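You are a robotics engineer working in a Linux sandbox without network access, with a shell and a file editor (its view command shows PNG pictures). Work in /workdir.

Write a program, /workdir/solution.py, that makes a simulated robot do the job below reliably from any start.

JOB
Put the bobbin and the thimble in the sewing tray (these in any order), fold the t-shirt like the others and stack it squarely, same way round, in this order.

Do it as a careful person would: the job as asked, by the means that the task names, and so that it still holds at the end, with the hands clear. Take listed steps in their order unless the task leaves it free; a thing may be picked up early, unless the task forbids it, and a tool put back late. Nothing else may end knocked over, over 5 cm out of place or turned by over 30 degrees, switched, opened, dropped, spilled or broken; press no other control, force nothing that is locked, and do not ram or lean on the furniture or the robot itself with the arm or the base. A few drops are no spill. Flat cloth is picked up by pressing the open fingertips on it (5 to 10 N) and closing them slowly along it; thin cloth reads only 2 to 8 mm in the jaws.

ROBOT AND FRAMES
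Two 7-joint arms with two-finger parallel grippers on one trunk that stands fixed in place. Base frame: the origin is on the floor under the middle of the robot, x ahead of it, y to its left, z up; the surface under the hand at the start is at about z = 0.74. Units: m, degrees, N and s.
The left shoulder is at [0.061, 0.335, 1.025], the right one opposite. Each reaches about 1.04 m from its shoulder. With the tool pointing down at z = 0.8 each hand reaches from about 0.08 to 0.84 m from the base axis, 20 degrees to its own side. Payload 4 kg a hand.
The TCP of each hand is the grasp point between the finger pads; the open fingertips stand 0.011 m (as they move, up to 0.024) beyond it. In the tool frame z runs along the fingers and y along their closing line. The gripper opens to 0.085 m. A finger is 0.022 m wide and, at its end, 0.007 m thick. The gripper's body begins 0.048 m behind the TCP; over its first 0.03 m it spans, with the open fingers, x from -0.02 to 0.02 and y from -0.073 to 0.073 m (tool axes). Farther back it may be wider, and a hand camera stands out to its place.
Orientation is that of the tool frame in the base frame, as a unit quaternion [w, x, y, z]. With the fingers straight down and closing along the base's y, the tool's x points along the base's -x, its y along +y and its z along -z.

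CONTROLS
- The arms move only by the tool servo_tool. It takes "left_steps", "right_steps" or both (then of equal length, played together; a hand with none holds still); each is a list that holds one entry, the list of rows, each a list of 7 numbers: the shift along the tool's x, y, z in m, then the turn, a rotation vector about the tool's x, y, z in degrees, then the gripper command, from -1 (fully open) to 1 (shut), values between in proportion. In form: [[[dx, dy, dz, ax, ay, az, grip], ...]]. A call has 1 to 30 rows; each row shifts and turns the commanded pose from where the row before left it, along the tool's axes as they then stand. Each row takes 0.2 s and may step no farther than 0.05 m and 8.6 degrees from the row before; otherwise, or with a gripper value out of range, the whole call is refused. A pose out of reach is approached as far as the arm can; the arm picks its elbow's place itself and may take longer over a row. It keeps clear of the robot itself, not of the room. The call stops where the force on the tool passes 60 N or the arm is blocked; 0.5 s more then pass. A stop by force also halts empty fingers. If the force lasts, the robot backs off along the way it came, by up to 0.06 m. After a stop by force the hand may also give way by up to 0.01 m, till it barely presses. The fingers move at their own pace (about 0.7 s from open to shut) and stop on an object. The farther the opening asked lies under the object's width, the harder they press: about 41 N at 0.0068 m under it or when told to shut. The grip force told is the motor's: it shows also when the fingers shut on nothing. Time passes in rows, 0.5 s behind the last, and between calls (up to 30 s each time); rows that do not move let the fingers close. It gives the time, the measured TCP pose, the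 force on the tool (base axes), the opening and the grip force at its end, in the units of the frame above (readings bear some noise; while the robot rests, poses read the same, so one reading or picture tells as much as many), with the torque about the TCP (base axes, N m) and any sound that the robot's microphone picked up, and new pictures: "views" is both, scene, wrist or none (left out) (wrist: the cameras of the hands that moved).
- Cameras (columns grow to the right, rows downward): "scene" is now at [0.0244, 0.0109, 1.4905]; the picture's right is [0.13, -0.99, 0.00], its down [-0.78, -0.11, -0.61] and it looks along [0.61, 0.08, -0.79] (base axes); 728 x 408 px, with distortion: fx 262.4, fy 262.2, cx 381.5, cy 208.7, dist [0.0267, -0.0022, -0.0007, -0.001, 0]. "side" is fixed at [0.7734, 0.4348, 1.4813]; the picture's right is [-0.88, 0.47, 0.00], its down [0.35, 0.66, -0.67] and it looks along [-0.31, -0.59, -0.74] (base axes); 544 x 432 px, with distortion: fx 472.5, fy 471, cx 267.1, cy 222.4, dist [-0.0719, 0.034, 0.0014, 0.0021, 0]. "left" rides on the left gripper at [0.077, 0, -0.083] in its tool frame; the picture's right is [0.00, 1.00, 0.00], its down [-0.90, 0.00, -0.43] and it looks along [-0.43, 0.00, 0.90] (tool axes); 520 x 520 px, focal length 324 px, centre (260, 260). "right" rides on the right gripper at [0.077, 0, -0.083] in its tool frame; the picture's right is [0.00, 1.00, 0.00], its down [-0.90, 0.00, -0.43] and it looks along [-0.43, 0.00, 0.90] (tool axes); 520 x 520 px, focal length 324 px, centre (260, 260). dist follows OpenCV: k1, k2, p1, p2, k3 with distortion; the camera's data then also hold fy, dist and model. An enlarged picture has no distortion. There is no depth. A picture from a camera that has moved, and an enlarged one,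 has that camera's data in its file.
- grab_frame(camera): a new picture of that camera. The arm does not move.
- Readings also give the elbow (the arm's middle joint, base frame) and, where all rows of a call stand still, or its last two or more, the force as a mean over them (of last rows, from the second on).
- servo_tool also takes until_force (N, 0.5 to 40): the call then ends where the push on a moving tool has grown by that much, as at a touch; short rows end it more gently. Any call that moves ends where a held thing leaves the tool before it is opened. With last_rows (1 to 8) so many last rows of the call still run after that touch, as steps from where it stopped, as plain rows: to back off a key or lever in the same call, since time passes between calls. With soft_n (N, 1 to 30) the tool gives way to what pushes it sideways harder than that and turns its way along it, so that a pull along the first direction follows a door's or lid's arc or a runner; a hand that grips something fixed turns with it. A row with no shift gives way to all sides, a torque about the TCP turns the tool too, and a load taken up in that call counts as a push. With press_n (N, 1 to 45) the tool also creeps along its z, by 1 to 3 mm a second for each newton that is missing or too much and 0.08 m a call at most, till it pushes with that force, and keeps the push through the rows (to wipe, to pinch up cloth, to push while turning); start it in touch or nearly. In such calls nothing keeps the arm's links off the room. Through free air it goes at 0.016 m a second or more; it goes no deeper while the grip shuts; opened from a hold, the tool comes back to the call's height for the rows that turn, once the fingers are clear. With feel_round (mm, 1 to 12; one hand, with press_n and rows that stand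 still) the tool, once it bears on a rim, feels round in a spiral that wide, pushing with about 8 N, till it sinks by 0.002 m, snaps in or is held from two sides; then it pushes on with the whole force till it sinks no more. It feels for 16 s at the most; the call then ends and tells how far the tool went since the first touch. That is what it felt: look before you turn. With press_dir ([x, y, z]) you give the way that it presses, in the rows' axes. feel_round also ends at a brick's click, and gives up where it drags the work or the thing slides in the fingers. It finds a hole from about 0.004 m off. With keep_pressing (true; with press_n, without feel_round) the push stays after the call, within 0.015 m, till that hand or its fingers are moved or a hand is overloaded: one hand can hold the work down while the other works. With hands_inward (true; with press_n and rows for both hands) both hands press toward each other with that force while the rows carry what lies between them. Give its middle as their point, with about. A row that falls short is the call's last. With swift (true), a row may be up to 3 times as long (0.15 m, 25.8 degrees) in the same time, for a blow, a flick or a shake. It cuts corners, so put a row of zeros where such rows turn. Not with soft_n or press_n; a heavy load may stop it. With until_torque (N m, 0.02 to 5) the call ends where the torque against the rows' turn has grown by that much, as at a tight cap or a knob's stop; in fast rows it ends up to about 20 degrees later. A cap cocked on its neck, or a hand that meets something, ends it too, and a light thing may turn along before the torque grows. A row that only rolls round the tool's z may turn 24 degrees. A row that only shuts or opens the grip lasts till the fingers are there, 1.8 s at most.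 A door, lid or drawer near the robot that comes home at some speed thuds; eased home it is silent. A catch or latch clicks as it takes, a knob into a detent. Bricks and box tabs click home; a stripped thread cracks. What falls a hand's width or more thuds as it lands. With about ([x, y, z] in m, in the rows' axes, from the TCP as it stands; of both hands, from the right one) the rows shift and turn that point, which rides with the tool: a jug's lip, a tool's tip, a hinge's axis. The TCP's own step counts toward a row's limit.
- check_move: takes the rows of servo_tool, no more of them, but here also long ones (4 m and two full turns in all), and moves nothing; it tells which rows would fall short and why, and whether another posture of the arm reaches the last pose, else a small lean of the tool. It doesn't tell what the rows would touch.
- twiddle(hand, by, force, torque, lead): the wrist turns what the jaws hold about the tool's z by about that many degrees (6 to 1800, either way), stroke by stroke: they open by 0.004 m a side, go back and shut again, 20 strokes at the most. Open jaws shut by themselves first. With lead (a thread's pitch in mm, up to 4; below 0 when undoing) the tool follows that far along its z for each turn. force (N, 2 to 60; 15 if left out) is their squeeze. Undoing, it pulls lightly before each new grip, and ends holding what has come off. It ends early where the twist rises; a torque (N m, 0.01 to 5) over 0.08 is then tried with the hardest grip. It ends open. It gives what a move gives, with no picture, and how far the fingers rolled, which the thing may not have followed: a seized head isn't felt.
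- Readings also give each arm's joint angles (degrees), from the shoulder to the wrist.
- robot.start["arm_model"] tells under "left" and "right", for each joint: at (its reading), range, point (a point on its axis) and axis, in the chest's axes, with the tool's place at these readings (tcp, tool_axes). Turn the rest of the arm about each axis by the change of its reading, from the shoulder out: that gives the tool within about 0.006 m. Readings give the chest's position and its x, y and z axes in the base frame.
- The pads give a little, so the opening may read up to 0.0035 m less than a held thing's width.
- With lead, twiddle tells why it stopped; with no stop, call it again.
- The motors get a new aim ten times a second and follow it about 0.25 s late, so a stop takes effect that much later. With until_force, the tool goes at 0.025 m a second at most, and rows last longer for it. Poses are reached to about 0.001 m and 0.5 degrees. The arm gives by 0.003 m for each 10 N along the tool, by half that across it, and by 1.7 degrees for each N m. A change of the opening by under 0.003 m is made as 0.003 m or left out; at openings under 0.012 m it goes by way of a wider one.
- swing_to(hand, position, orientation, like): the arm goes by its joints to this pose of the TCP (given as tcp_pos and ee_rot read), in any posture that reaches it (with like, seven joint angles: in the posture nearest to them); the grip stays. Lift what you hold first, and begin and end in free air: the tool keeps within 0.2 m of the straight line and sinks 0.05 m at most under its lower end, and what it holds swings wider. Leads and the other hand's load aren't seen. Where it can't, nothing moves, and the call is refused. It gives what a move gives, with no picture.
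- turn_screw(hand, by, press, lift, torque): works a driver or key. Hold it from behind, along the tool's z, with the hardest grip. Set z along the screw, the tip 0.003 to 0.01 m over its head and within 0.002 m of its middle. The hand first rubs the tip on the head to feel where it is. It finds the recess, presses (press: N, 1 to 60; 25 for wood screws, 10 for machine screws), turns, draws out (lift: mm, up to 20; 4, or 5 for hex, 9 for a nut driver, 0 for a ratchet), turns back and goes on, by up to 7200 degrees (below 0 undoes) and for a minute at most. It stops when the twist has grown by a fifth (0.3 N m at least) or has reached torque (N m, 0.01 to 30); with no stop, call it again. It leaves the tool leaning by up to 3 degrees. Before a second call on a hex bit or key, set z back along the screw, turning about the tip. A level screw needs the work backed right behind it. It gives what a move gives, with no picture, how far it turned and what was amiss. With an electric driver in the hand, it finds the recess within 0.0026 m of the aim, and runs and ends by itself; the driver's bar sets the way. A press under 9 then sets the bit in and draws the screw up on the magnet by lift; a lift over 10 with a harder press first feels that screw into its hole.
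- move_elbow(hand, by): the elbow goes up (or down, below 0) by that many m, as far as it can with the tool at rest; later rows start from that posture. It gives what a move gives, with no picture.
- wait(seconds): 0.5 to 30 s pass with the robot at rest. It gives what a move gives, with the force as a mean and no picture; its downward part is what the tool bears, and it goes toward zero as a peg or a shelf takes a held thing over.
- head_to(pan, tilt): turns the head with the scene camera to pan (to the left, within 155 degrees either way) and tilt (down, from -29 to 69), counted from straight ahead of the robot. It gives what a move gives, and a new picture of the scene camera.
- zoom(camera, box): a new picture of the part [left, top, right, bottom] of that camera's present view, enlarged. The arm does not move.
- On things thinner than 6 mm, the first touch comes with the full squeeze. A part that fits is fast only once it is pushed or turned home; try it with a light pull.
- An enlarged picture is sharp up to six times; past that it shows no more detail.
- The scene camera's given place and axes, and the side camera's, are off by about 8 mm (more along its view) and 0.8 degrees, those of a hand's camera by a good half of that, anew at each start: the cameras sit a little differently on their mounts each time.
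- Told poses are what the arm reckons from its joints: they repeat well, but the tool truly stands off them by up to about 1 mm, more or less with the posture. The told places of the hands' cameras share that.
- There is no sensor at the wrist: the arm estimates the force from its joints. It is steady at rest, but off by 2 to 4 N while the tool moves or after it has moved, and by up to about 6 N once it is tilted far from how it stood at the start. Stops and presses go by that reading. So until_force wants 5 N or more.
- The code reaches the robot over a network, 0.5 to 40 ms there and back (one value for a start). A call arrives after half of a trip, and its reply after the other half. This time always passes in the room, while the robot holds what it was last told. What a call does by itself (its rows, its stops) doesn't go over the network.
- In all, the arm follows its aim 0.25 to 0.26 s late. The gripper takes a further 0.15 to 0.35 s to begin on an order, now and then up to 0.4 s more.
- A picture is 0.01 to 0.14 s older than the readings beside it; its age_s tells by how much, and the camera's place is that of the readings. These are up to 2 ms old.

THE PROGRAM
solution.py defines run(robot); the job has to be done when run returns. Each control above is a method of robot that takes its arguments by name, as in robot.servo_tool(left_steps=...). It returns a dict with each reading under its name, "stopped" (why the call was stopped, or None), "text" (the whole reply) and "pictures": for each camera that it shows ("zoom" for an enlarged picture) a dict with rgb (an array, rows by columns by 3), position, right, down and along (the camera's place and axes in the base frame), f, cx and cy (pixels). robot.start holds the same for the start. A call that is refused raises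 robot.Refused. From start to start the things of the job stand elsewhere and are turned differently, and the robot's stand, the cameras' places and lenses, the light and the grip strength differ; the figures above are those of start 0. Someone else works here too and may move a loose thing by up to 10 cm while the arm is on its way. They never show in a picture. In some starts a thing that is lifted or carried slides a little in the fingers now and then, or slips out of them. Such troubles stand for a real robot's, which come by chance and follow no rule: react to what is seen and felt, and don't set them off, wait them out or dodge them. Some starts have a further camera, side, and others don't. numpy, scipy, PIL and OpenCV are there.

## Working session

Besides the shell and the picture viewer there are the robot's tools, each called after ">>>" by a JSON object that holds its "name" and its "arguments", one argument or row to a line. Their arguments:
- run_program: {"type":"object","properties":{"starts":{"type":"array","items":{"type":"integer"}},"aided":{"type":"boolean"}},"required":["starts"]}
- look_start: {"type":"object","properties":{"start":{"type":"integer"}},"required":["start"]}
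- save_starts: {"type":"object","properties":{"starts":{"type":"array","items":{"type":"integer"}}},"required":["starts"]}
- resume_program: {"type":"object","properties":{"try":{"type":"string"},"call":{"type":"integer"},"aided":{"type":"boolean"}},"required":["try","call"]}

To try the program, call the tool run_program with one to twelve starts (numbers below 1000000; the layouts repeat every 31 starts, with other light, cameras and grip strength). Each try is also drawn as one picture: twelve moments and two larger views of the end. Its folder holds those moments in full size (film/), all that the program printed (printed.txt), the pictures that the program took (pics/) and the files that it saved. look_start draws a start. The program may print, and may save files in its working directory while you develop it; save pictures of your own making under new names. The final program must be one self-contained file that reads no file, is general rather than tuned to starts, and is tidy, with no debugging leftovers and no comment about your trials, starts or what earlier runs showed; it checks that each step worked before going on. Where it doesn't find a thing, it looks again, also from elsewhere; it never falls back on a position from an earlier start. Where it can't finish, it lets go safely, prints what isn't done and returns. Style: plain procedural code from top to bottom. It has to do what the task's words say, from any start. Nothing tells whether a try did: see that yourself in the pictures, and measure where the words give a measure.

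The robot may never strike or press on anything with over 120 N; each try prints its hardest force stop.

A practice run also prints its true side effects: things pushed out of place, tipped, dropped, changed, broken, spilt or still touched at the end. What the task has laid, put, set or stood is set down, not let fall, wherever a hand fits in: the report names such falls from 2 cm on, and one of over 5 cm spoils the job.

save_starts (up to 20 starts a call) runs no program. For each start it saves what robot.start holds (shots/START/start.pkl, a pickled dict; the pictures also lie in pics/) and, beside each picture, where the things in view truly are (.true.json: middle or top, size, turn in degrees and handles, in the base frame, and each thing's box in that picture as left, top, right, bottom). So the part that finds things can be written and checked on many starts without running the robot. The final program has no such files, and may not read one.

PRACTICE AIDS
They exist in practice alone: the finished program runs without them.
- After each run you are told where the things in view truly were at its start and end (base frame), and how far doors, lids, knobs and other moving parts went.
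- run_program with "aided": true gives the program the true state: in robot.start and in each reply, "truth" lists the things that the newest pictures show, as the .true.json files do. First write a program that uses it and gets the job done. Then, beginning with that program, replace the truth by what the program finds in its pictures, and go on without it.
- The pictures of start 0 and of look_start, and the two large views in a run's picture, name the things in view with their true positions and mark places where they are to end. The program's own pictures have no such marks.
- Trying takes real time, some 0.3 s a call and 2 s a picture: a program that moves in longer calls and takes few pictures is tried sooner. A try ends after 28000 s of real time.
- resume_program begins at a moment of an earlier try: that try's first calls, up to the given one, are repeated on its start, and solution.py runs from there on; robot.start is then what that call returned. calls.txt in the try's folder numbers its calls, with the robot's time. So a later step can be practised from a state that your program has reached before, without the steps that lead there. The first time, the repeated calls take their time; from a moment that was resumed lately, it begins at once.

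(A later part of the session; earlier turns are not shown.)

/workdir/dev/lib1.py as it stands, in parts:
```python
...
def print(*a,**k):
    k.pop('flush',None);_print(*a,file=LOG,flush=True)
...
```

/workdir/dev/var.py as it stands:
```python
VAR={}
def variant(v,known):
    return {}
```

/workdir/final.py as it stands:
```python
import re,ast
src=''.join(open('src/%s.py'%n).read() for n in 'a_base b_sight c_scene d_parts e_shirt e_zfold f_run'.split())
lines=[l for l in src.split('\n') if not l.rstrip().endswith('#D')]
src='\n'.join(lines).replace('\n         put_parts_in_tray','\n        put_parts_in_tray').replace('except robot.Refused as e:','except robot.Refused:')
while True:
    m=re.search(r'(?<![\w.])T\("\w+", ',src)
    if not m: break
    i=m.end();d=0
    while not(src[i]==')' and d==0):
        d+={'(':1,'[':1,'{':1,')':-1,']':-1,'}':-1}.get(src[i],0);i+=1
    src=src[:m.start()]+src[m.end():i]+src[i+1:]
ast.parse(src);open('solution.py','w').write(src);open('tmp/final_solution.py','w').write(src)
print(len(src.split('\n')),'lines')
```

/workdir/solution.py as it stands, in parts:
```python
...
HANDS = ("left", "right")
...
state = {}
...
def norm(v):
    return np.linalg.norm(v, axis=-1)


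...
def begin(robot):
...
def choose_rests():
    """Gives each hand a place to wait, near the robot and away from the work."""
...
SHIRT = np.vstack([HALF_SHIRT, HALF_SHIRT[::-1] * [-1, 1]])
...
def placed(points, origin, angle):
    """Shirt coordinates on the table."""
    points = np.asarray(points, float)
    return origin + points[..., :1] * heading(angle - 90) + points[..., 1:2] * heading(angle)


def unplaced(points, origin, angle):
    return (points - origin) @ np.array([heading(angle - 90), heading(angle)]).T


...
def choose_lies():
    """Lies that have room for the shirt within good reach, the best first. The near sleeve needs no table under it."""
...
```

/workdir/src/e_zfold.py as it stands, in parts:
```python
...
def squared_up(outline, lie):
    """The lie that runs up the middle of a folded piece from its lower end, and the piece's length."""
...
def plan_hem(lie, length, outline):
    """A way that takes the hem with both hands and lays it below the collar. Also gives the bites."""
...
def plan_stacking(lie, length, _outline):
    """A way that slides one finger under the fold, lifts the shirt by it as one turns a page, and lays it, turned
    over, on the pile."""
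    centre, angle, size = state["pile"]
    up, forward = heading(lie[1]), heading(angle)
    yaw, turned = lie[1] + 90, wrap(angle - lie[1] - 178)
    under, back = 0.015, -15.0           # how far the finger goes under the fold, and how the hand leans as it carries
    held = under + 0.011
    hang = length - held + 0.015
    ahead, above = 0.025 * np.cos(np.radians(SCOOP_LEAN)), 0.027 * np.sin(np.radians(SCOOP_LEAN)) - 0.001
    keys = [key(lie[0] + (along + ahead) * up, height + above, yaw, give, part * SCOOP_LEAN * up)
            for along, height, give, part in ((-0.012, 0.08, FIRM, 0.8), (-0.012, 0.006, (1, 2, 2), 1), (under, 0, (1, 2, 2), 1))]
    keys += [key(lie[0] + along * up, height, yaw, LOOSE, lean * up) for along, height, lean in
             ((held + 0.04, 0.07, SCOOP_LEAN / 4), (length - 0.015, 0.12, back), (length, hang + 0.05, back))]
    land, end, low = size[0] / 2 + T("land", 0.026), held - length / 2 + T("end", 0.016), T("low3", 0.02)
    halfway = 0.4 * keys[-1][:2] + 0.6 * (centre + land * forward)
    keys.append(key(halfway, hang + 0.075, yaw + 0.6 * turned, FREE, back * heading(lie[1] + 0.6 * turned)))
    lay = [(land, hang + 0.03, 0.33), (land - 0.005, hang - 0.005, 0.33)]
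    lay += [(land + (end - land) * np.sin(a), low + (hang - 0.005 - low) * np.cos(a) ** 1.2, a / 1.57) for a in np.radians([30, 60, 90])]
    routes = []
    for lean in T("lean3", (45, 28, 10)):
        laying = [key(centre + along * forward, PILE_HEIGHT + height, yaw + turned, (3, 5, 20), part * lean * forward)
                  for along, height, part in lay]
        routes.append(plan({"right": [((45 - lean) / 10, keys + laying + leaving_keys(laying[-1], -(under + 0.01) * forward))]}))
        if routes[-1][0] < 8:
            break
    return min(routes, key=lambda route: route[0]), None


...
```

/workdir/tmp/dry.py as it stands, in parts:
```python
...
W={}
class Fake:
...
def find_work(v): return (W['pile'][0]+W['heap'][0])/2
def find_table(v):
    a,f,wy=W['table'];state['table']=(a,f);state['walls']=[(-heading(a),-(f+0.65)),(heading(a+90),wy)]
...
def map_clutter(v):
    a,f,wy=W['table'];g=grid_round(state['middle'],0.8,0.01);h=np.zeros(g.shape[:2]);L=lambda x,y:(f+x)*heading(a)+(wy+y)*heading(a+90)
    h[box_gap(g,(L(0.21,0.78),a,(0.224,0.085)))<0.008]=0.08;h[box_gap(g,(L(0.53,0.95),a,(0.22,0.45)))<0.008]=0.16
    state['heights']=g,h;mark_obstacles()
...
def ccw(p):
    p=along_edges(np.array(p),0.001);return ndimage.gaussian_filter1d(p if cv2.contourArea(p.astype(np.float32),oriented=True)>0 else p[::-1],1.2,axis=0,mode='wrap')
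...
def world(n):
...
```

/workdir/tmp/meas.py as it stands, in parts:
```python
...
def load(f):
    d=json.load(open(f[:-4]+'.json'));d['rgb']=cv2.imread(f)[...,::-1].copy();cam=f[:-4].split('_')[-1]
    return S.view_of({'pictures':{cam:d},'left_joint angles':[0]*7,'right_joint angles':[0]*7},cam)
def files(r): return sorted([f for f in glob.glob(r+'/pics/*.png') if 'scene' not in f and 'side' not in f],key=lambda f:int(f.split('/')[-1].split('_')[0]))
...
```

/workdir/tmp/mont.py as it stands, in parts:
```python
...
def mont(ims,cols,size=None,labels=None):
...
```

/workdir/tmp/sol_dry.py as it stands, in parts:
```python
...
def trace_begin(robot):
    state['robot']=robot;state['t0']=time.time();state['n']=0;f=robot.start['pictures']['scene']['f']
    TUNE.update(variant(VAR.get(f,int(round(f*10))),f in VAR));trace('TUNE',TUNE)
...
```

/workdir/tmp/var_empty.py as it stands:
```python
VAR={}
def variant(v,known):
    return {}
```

```bash
cd /workdir; ls shots/14/pics runs/061_start727 | head -40; python3 - <<'E'
import json,glob
T={}
for f in glob.glob('/workdir/shots/14/pics/*.true.json'):
    d=json.load(open(f));d=d if isinstance(d,list) else d.get('things',d)
    for t in d:
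        T[(t['name'],tuple(t.get('middle',t.get('top',[]))))]=t
for k,t in T.items(): print(k,t.get('size'),t.get('turn'))
E
cat runs/061_start727/printed.txt | head; cat tmp/dry.py | head -80
```

```text
runs/061_start727:
calls.txt
film
film.png
heapH_1.jpg
heap_1.jpg
joints.txt
log.txt
map.jpg
pics
printed.txt
solution.py
state.pkl

shots/14/pics:
000_left.json
000_left.png
000_left.true.json
000_right.json
000_right.png
000_right.true.json
000_scene.json
000_scene.png
000_scene.true.json
000_side.json
000_side.png
000_side.true.json
('bobbin', ()) [0.03, 0.03, 0.038] None
('tee tray', (0.474, 0.375, 0.744)) [0.124, 0.094] None
('thimble', ()) [0.02, 0.02, 0.023] None
('baby t-shirt', ()) None None
('end cheek', ()) [0.006, 0.074, 0.054] None
('reel divider', ()) [0.006, 0.044, 0.054] None
('upright holder', ()) [0.224, 0.064, 0.014] None
('sewing tray', ()) [0.13, 0.1, 0.028] None
Stopped, as the work is out of the arms' safe reach. Not done: fold the t-shirt; stack it squarely.
import sys,os,pickle,copy,json,glob
os.environ['DRY']='1'
exec(compile(open('/workdir/solution.py').read(),'/workdir/solution.py','exec'))
sys.path.insert(0,'/workdir/tmp')
import kin
OVER=eval(os.environ.get('TUNE','{}'))
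def variant(v,k): return OVER
W={}
class Fake:
    class Refused(Exception): pass
    def __init__(s,n):
        s.start=kin.load(n);s.start.setdefault('stopped',None);s.r={k:v for k,v in s.start.items()}
    def set(s,h,q):
        _,_,p,R=chain(h,q);x,y,z,w=Rotation.from_matrix(R).as_quat()
        s.r=dict(s.r);s.r[h+'_joint angles']=q.round(1).tolist();s.r[h+'_tcp_pos']=p;s.r[h+'_ee_rot']=[w,x,y,z]
        lo,hi=state['model'][h]['range'].T
        if (q<lo).any() or (q>hi).any(): print('   LIMIT',h,q.round())
        g=arms_gap(*[np.array(s.r[k+'_joint angles']) for k in HANDS]).min()
        if g<-0.004: print('   ARMSGAP %.3f'%g)
    def swing_to(s,hand,position,orientation,like): s.set(hand,np.array(like));s.r['time']+=2;return s.r
    def grab_frame(s,camera): return s.r
    def wait(s,seconds): return s.r
    def servo_tool(s,**k):
        for h in HANDS:
            if h+'_steps' not in k: continue
            p,R=pose(h);P=[];A=[]
            for row in k[h+'_steps'][0]:
                row=np.array(row)
                if norm(row[:3])>0.05 or norm(row[3:6])>8.6: raise s.Refused(str(row))
                p=p+R@row[:3];R=R@turn(np.radians(row[3:6]));P.append(p);A.append(R)
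            q=follow(h,joints_of(h),np.array(P+P[-1:])[None],np.array(A+A[-1:])[None])[0,-1]
            if norm(chain(h,q)[2]-p)>0.004: print('   SHORT',h,norm(chain(h,q)[2]-p))
            W[h]=q;s.r[h+'_opening']=max(W.get('hold',0.011),(1-row[6])*0.0425)
        for h in HANDS:
            if h+'_steps' in k: s.r[h+'_joint angles']=W[h].tolist()
        for h in HANDS:
            if h+'_steps' in k: s.set(h,W[h])
        s.r['time']+=0.5+0.2*len(P);s.r['stopped']=None
        return s.r
real={k:globals()[k] for k in('view_of','find_table','find_pile','find_tray','pick_and_place','plan_laying','fold_side','look','fold_hem','slide')}
def view_of(reply,camera): return {'camera':camera}
def calibrate(v): pass
def find_work(v): return (W['pile'][0]+W['heap'][0])/2
def find_table(v):
    a,f,wy=W['table'];state['table']=(a,f);state['walls']=[(-heading(a),-(f+0.65)),(heading(a+90),wy)]
def find_tray(v,n,w): return W['tray']
def find_pile(v,n,w,h=0): return W['pile']
def map_clutter(v):
    a,f,wy=W['table'];g=grid_round(state['middle'],0.8,0.01);h=np.zeros(g.shape[:2]);L=lambda x,y:(f+x)*heading(a)+(wy+y)*heading(a+90)
    h[box_gap(g,(L(0.21,0.78),a,(0.224,0.085)))<0.008]=0.08;h[box_gap(g,(L(0.53,0.95),a,(0.22,0.45)))<0.008]=0.16
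    state['heights']=g,h;mark_obstacles()
def find_part(v,name,near,within): return W[name]
def awkwardness(v,p,r): return {y:0 for y in range(0,180,15)}
def pick_and_place(robot,name,place,slot,views):
    W['hold']=2*PARTS[name][2];r=real['pick_and_place'](robot,name,place,slot,views);W[name]=r;W['hold']=0.011;return r
def look(robot,target,*a,**k):
    r=real['look'](robot,target,*a,**k)
    if not r: print('   NOLOOK',target,a,k)
    return r
HEAP=np.array([(0.465,-0.233),(0.505,-0.272),(0.623,-0.224),(0.645,-0.17),(0.62,-0.10),(0.57,-0.08),(0.511,-0.072),(0.493,-0.205)])
def ccw(p):
    p=along_edges(np.array(p),0.001);return ndimage.gaussian_filter1d(p if cv2.contourArea(p.astype(np.float32),oriented=True)>0 else p[::-1],1.2,axis=0,mode='wrap')
def agreed(v,k,p,u=0): return (box_gap(p[...,:2],(W["pile"][0]+0.02*heading(W["pile"][1]-90),)+tuple(W["pile"][1:]))<0)*1.0
def shirt_outline(v,near,level): return ccw(W['shape'])
def seen_closer(v,o,c): return o,c
real['lay_out']=lay_out
def plan_laying(bites,lie): W['lie']=lie;return real['plan_laying'](bites,lie)
def lay_out(*a):
    real['lay_out'](*a);p=W['poly']=SHIRT.copy();p[:,0]=np.maximum(p[:,0],-OVER.get('nearw',0.08));W['shape']=placed(p,*W['lie'])
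def fold_side(robot,lie,outline,side,hands):
    r=real['fold_side'](robot,lie,outline,side,hands);p=W['poly'];p[:,0]=side*np.minimum(side*p[:,0],0.08);W['shape']=placed(p,*W['lie']);return r
real['take_cloth']=take_cloth;real['plan_hem']=plan_hem
def plan_hem(lie,length,outline): W['hem']=1;return real['plan_hem'](lie,length,outline)
def take_cloth(*a):
    r=real['take_cloth'](*a)
    if W.pop('hem',0): p=W['poly'];p[:,1]=np.maximum(p[:,1],0.15);W['shape']=placed(p,*W['lie'])
    return r
real['plan_slide']=plan_slide
def plan_slide(lie,goal,length):
    r=real['plan_slide'](lie,goal,length);W[id(r)]=(lie,goal,r);return r
```

View /workdir/runs/061_start727/film.png

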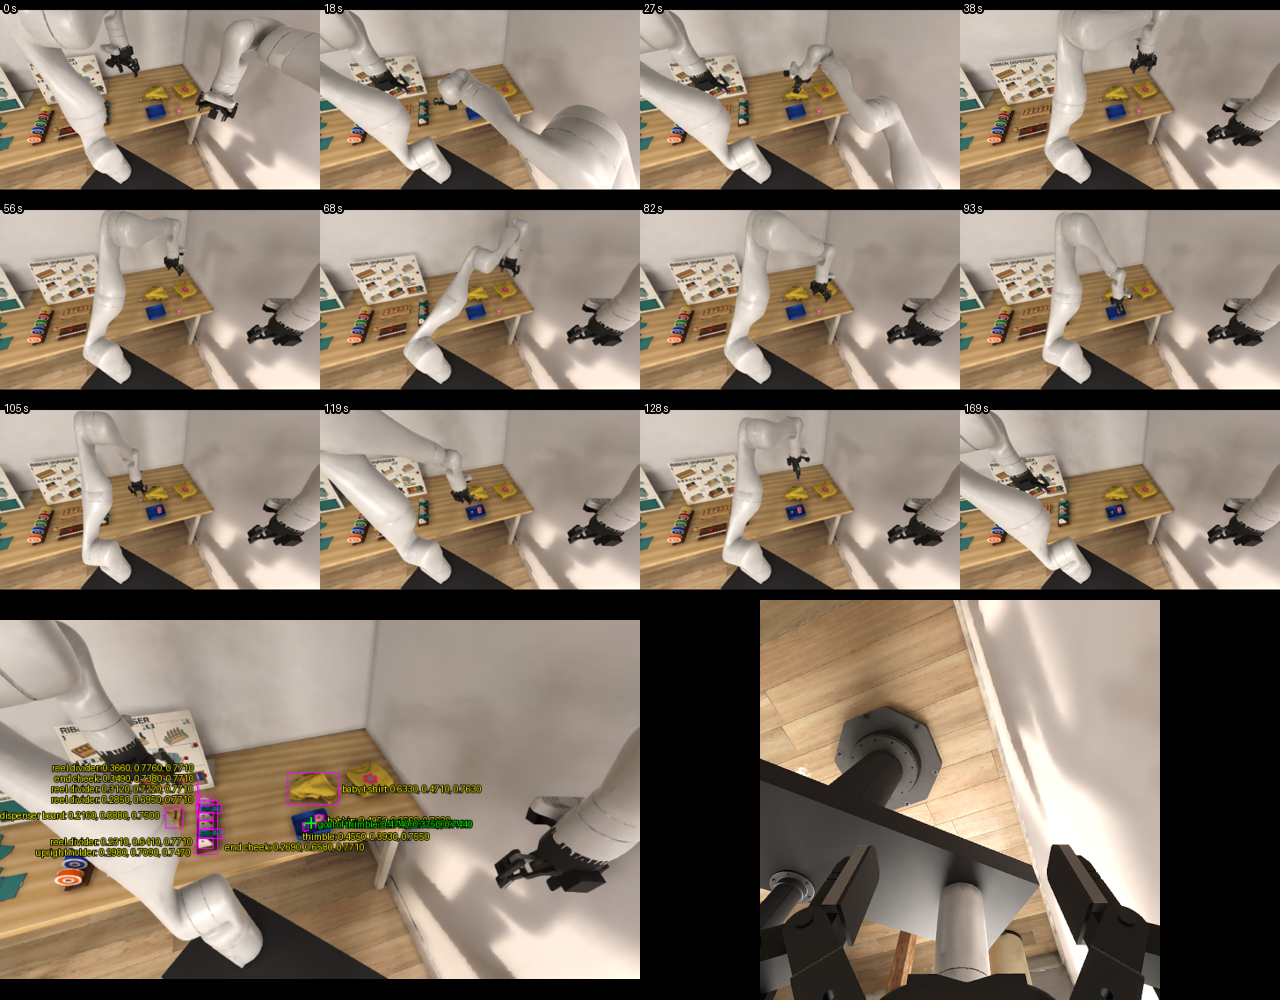

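```bash
cd /workdir; python3 - <<'E'
import sys;sys.path.insert(0,'/workdir/tmp')
from meas import *
fs=[f for f in files('/workdir/runs/087_start971') if 40<=int(f.split('/')[-1][:3])<=85]
cv2.imwrite('/workdir/tmp/a.png',mont([cv2.resize(cv2.imread(f)[40:400,80:440],(300,300)) for f in fs],5,None,[f.split('/')[-1] for f in fs]))
E
awk '$1>=52 && $1<=84 {printf "%s %s %s| ",$1,$2,$4}' runs/087_start971/calls.txt; echo; cat src/d_parts.py
```

```text
52 118.5 swing_to| 53 120.0 swing_to| 54 120.9 servo_tool| 55 122.3 servo_tool| 56 123.8 servo_tool| 57 125.1 servo_tool| 58 128.2 servo_tool| 59 130.6 servo_tool| 60 131.7 servo_tool| 61 133.0 servo_tool| 62 133.9 swing_to| 63 137.9 swing_to| 64 139.4 servo_tool| 65 142.4 swing_to| 66 147.1 swing_to| 67 147.9 servo_tool| 68 148.7 swing_to| 69 151.0 swing_to| 70 151.7 servo_tool| 71 162.5 swing_to| 72 169.4 swing_to| 73 171.2 servo_tool| 74 172.8 servo_tool| 75 173.7 servo_tool| 76 175.5 servo_tool| 77 176.2 servo_tool| 78 178.1 servo_tool| 79 179.0 servo_tool| 80 180.3 servo_tool| 81 181.0 servo_tool| 82 186.6 servo_tool| 83 190.6 wait| 84 195.9 servo_tool| 


# ---------------------------------------------------------------- the bobbin and the thimble

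# Each part's kind of pixel, the level at which its patch lies, its radius, and the fingertips' height for the grip.
PARTS = {"bobbin": ("pink", 0.026, 0.015, 0.009), "thimble": ("metal", 0.02, 0.01, 0.005)}


def find_part(views, name, near, within):
    """Where the part stands, or None."""
    kind, level, radius, _ = PARTS[name]
    cell = 0.001 if within < 0.2 else 0.002
    grid = grid_round(near, within, cell)
    off = norm(grid_round((0, 0), 0.03, cell))
    disc, ring = (off < 0.8 * radius).astype(np.float32), ((off > radius + 0.008) & (off < radius + 0.015)).astype(np.float32)
    scores, patches = [], []
    for view in views:
        patch = sample(view, kind, at_height(grid, level))
        patch[on_table(behind(view, grid, level, 0.0)) < (0.002 if kind == "metal" else -0.03)] = np.nan
        seen = cv2.filter2D(np.isfinite(patch).astype(np.float32), -1, disc / disc.sum()) > 0.8
        patches.append(np.nan_to_num(patch))
        score = cv2.filter2D(patches[-1], -1, disc / disc.sum()) - 2 * cv2.filter2D(patches[-1], -1, ring / ring.sum())
        scores.append(np.where(seen, score, np.nan))
    score = np.nansum(scores, 0) / (np.isfinite(scores).sum(0) + 0.3)
    score[(on_table(grid, 0.03) < 0.03) | (clutter_gap(grid) < 0.03) | (box_gap(grid, state["pile"]) < 0)] = 0
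    score -= 0.3 * np.maximum(norm(grid - state["middle"]) - 0.4, 0)
    trace("part", name, score.max(), grid[np.unravel_index(score.argmax(), score.shape)])  #D
    if score.max() < 0.2:
        return None
    place = grid[np.unravel_index(score.argmax(), score.shape)]
    for _ in range(3):
        weights = np.sum(patches, 0) * (norm(grid - place) < radius + 0.009)
        place = np.average(grid.reshape(-1, 2), 0, weights.ravel())
    return place


def search_part(robot, name, near):
    """Looks for the part at the given place and then all round it. Gives its place, or None, and the last views."""
    depth, length = heading(state["table"][0]), heading(state["table"][0] + 90)
    for aside, distance in ((0 * depth, 0.3), (-0.12 * depth, 0.42), (0.2 * length, 0.42), (-0.2 * length, 0.42), (0.2 * depth, 0.42)):
        hand = min(HANDS, key=lambda h: norm(near + aside - shoulder(h)))
        views = look(robot, near + aside, distance, hand=hand)
        place = find_part(views, name, near + aside, 0.19 if distance < 0.4 else 0.35) if views else None
        if place is not None:
            break
    return place, views


def awkwardness(views, name, place):
    """For each yaw in steps of 15 degrees, how much is in the open fingers' way or points a corner at them."""
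    kind, level, radius, _ = PARTS[name]
    yaws = np.arange(0, 180, 15)
    out = np.arange(radius + 0.012, 0.055, 0.003)
    feet = np.array([(a, b) for a in np.r_[out, -out] for b in np.arange(-0.014, 0.015, 0.004)])
    points = place + feet[:, :1] * heading(yaws + 90)[:, None] + feet[:, 1:] * heading(yaws)[:, None]
    busy = sum(agreed(views, other, at_height(points, 0.015)) for other in ("cloth", "blue", "pink", "metal"))
    corners = place + (radius + 0.002) * heading(yaws[:, None] + np.add.outer([0, 90, 180, 270], [-14, -7, 0, 7, 14]).ravel())
    return dict(zip(yaws, 30 * busy.mean(1) + 30 * agreed(views, kind, at_height(corners, level - 0.006)).mean(1) ** 2))


def plan_part(name, place, slot, views):
    """A way that takes the part at its place and sets it down at the slot in the tray."""
    low = PARTS[name][3]
    costs, routes = awkwardness(views, name, place), []
    across = state["tray"][1]
    for hand in sorted(HANDS, key=lambda h: max(norm(place - shoulder(h)), norm(slot - shoulder(h)))):
        options = []
        for yaw in sorted(costs, key=lambda y: costs[y] + abs(wrap(y - middle_yaw(hand, place), 180)) / 90)[:2]:
            end = yaw + wrap(across - yaw, 180)
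            upright = (8, 8, 3)
            options.append((costs[yaw], [
                key(place, 0.14, yaw, FIRM), key(place, 0.06, yaw, upright), key(place, low, yaw, upright),
                key(place, low + 0.04, yaw, upright), key(slot, low + 0.04, end, upright),
                key(slot, low + 0.002, end, upright), key(slot, 0.13, end, FIRM)]))
        routes.append(plan({hand: options}))
        if routes[-1][0] < 6:
            break
    return min(routes, key=lambda route: route[0])


def pick_and_place(robot, name, place, slot, views):
    """One try at putting the part into the tray. Gives where to look for the part next."""
    radius = PARTS[name][2]
    spots = set_out(robot, plan_part(name, place, slot, views))
    (hand, way), = spots.items()
    state["grip"][hand] = grip_for(0.085)
    for _ in range(3):
        glide(robot, {hand: way[1:2]}, views="wrist")
        seen = find_part([view_of(state["now"], hand)], name, place, 0.04) if hand in state["now"]["pictures"] else None
        trace("hover", name, hand, place, seen)  #D
        if seen is None or norm(seen - place) > 0.02:
            glide(robot, {hand: way[:1]})
            return place
        shift, place = seen - place, seen
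        way[:4, :2] += shift
        if norm(shift) < 0.005:
            break
    hold_still(robot, {hand: 2 * radius + 0.026})
    if not glide(robot, {hand: way[1:3]}, 0.02):
        hold_still(robot, {hand: 0})
    held = 1.4 * radius < opening(hand) < 2 * radius + 0.012
    trace("grip", name, opening(hand), held)  #D
    if held and not glide(robot, {hand: way[3:5]}, 0.03) and opening(hand) > radius:
        touch_down(robot, hand, way[5], 0.005, 6)
        trace("set", here(hand), state["now"]["stopped"])  #D
    place = here(hand)[:2]
    hold_still(robot, {hand: 2 * radius + 0.016})
    glide(robot, {hand: [raised(here(hand), 0.11)]})
    return place


def put_parts_in_tray(robot, survey_views):
    """Puts both parts into the tray and sees that they are there."""
    places = {name: find_part(survey_views, name, state["middle"], 0.6) for name in PARTS}
    for name in PARTS:
        place, views = places[name], survey_views
        if place is None:
            place, views = search_part(robot, name, (state["middle"] + state["tray"][0]) / 2)
        for _ in range(8):
            if place is None or box_gap(place, state["tray"]) < -0.008:
                break
            centre, angle, size = state["tray"]
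            slots = [centre + side * size[0] * 0.21 * heading(angle) for side in (1, -1)]
            inside = [p for other, p in places.items() if other != name and p is not None and box_gap(p, state["tray"]) < 0]
            slot = max(slots, key=lambda s: norm(s - inside[0]) if inside else -norm(s - place))
            place, views = search_part(robot, name, pick_and_place(robot, name, place, slot, views))
            tray = find_tray(views, centre, 0.25) if views else None
            trace("tray", tray and tray[0] - centre)  #D
            if tray and norm(tray[0] - centre) > 0.02:
                see_again(robot, "tray")
                mark_obstacles()
        places[name] = place
        if place is None or box_gap(place, state["tray"]) > -0.008:
            raise GiveUp("the %s %s" % (name, "is not to be found" if place is None else "would not go into the tray"))
```

View /workdir/tmp/a.png

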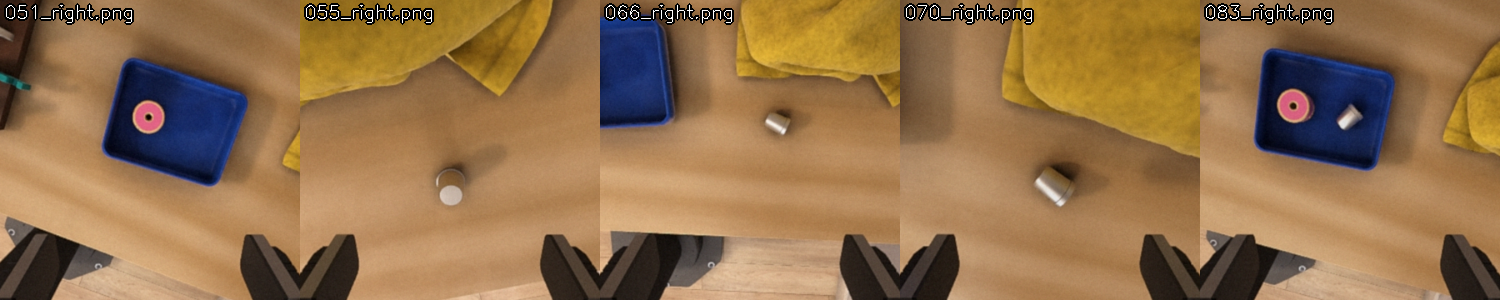

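```bash
cd /workdir; python3 tmp/sb.py 087 all 270 6
```

```text
(no output)
```

View /workdir/tmp/a.png

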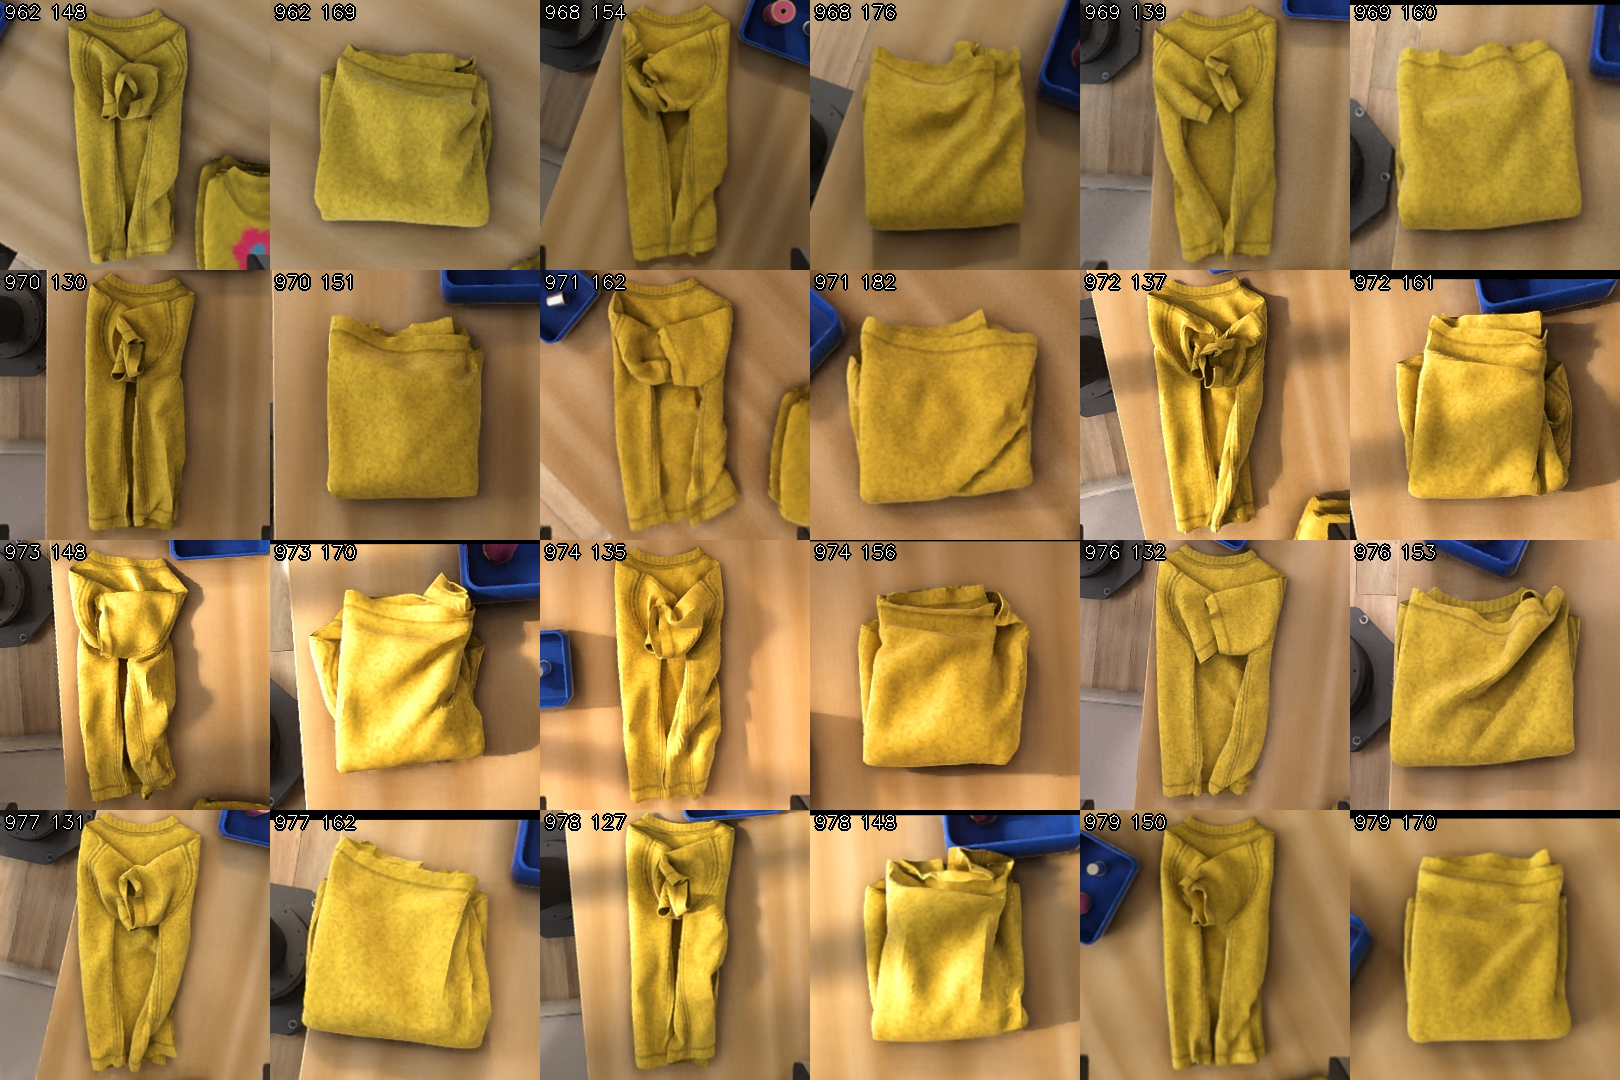

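```bash
cd /workdir; sed -i 's/T("land", 0.026)/T("land", 0.028)/; s/T("end", 0.016)/T("end", 0.017)/; s/wrap(angle - lie\[1\] - 178)/wrap(angle - lie[1] - 177)/' src/e_zfold.py; diff src src_087; ./build.sh
cat > tmp/dry3.py <<'E'
import sys;ARGS=sys.argv[1:];sys.argv=sys.argv[:1]
exec(open('/workdir/tmp/dry.py').read())
for n in ARGS:
    n=int(n);world(n);state.clear();robot=Fake(n);begin(robot);trace_begin(robot);state['middle']=find_work(0);find_table(0);state['doubt']=0.005;state['tray']=W['tray'];state['pile']=W['pile'];map_clutter(0);choose_rests()
    state['eye']='right';lie=choose_lies()[0];out=[]
    for hw in (0.062,0.046):
        p=SHIRT.copy();w=np.interp(p[:,1],[0,0.2],[hw,0.078]);p[:,0]=np.clip(p[:,0],-w,w);o=ccw(placed(p,*lie));l,length=squared_up(o,lie)
        r,b=plan_hem(l,length,o);out.append('%.0f len %.3f low %.3f %s lean %s'%(r[0],length,unplaced(l[0],*lie)[1],list(r[3].values()),[int(norm(r[1][h][3,4:6])) for h in HANDS]))
    print('RES',n,*out,sep=' | ',flush=True)
E
nproc; (timeout 100 python3 tmp/dry3.py 1 7 11 19 24 0 3 5 | grep RES > tmp/d1.txt &  timeout 100 python3 tmp/dry3.py 8 10 15 16 28 22 27 30| grep RES > tmp/d2.txt; wait); cat tmp/d1.txt tmp/d2.txt; cp tmp/sol_087.py solution.py
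```

```text
diff src/e_zfold.py src_087/e_zfold.py
226c226
<     yaw, turned = lie[1] + 90, wrap(angle - lie[1] - 177)
---
>     yaw, turned = lie[1] + 90, wrap(angle - lie[1] - 178)
235c235
<     land, end, low = size[0] / 2 + T("land", 0.028), held - length / 2 + T("end", 0.017), T("low3", 0.02)
---
>     land, end, low = size[0] / 2 + T("land", 0.026), held - length / 2 + T("end", 0.016), T("low3", 0.02)
2
RES | 1 | 41 len 0.324 low 0.001 [0, 0] lean [30, 3] | 35 len 0.324 low 0.001 [0, 0] lean [33, 3]
RES | 7 | 26 len 0.324 low 0.001 [0, 0] lean [17, 9] | 33 len 0.324 low 0.001 [0, 0] lean [30, 7]
RES | 11 | 31 len 0.324 low 0.001 [0, 1] lean [16, 1] | 52 len 0.324 low 0.001 [0, 0] lean [29, 4]
RES | 8 | 7 len 0.324 low 0.001 [0, 0] lean [21, 6] | 7 len 0.324 low 0.001 [0, 0] lean [25, 6]
RES | 10 | 19 len 0.324 low 0.001 [1, 0] lean [41, 0] | 21 len 0.324 low 0.001 [1, 0] lean [48, 2]
RES | 15 | 38 len 0.324 low 0.001 [1, 0] lean [23, 7] | 27 len 0.324 low 0.001 [0, 1] lean [25, 2]
RES | 16 | 30 len 0.324 low 0.001 [1, 0] lean [19, 17] | 28 len 0.324 low 0.001 [1, 0] lean [35, 9]
RES | 28 | 12 len 0.324 low 0.001 [1, 0] lean [21, 11] | 17 len 0.324 low 0.001 [1, 0] lean [29, 13]
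```

```bash
cd /workdir; cp tmp/var_empty.py dev/var.py; python3 final.py; python3 tmp/unused.py; diff solution.py tmp/sol_087.py; cp -r src src_088; cp solution.py tmp/sol_088.py; grep -n "#D\|trace\|open(\|T(\"" solution.py | head
```

```text
1678 lines
plan_stacking unused {'_outline'}
undefined set()
[]
1546c1546
<     yaw, turned = lie[1] + 90, wrap(angle - lie[1] - 177)
---
>     yaw, turned = lie[1] + 90, wrap(angle - lie[1] - 178)
1555c1555
<     land, end, low = size[0] / 2 + 0.028, held - length / 2 + 0.017, 0.02
---
>     land, end, low = size[0] / 2 + 0.026, held - length / 2 + 0.016, 0.02
```

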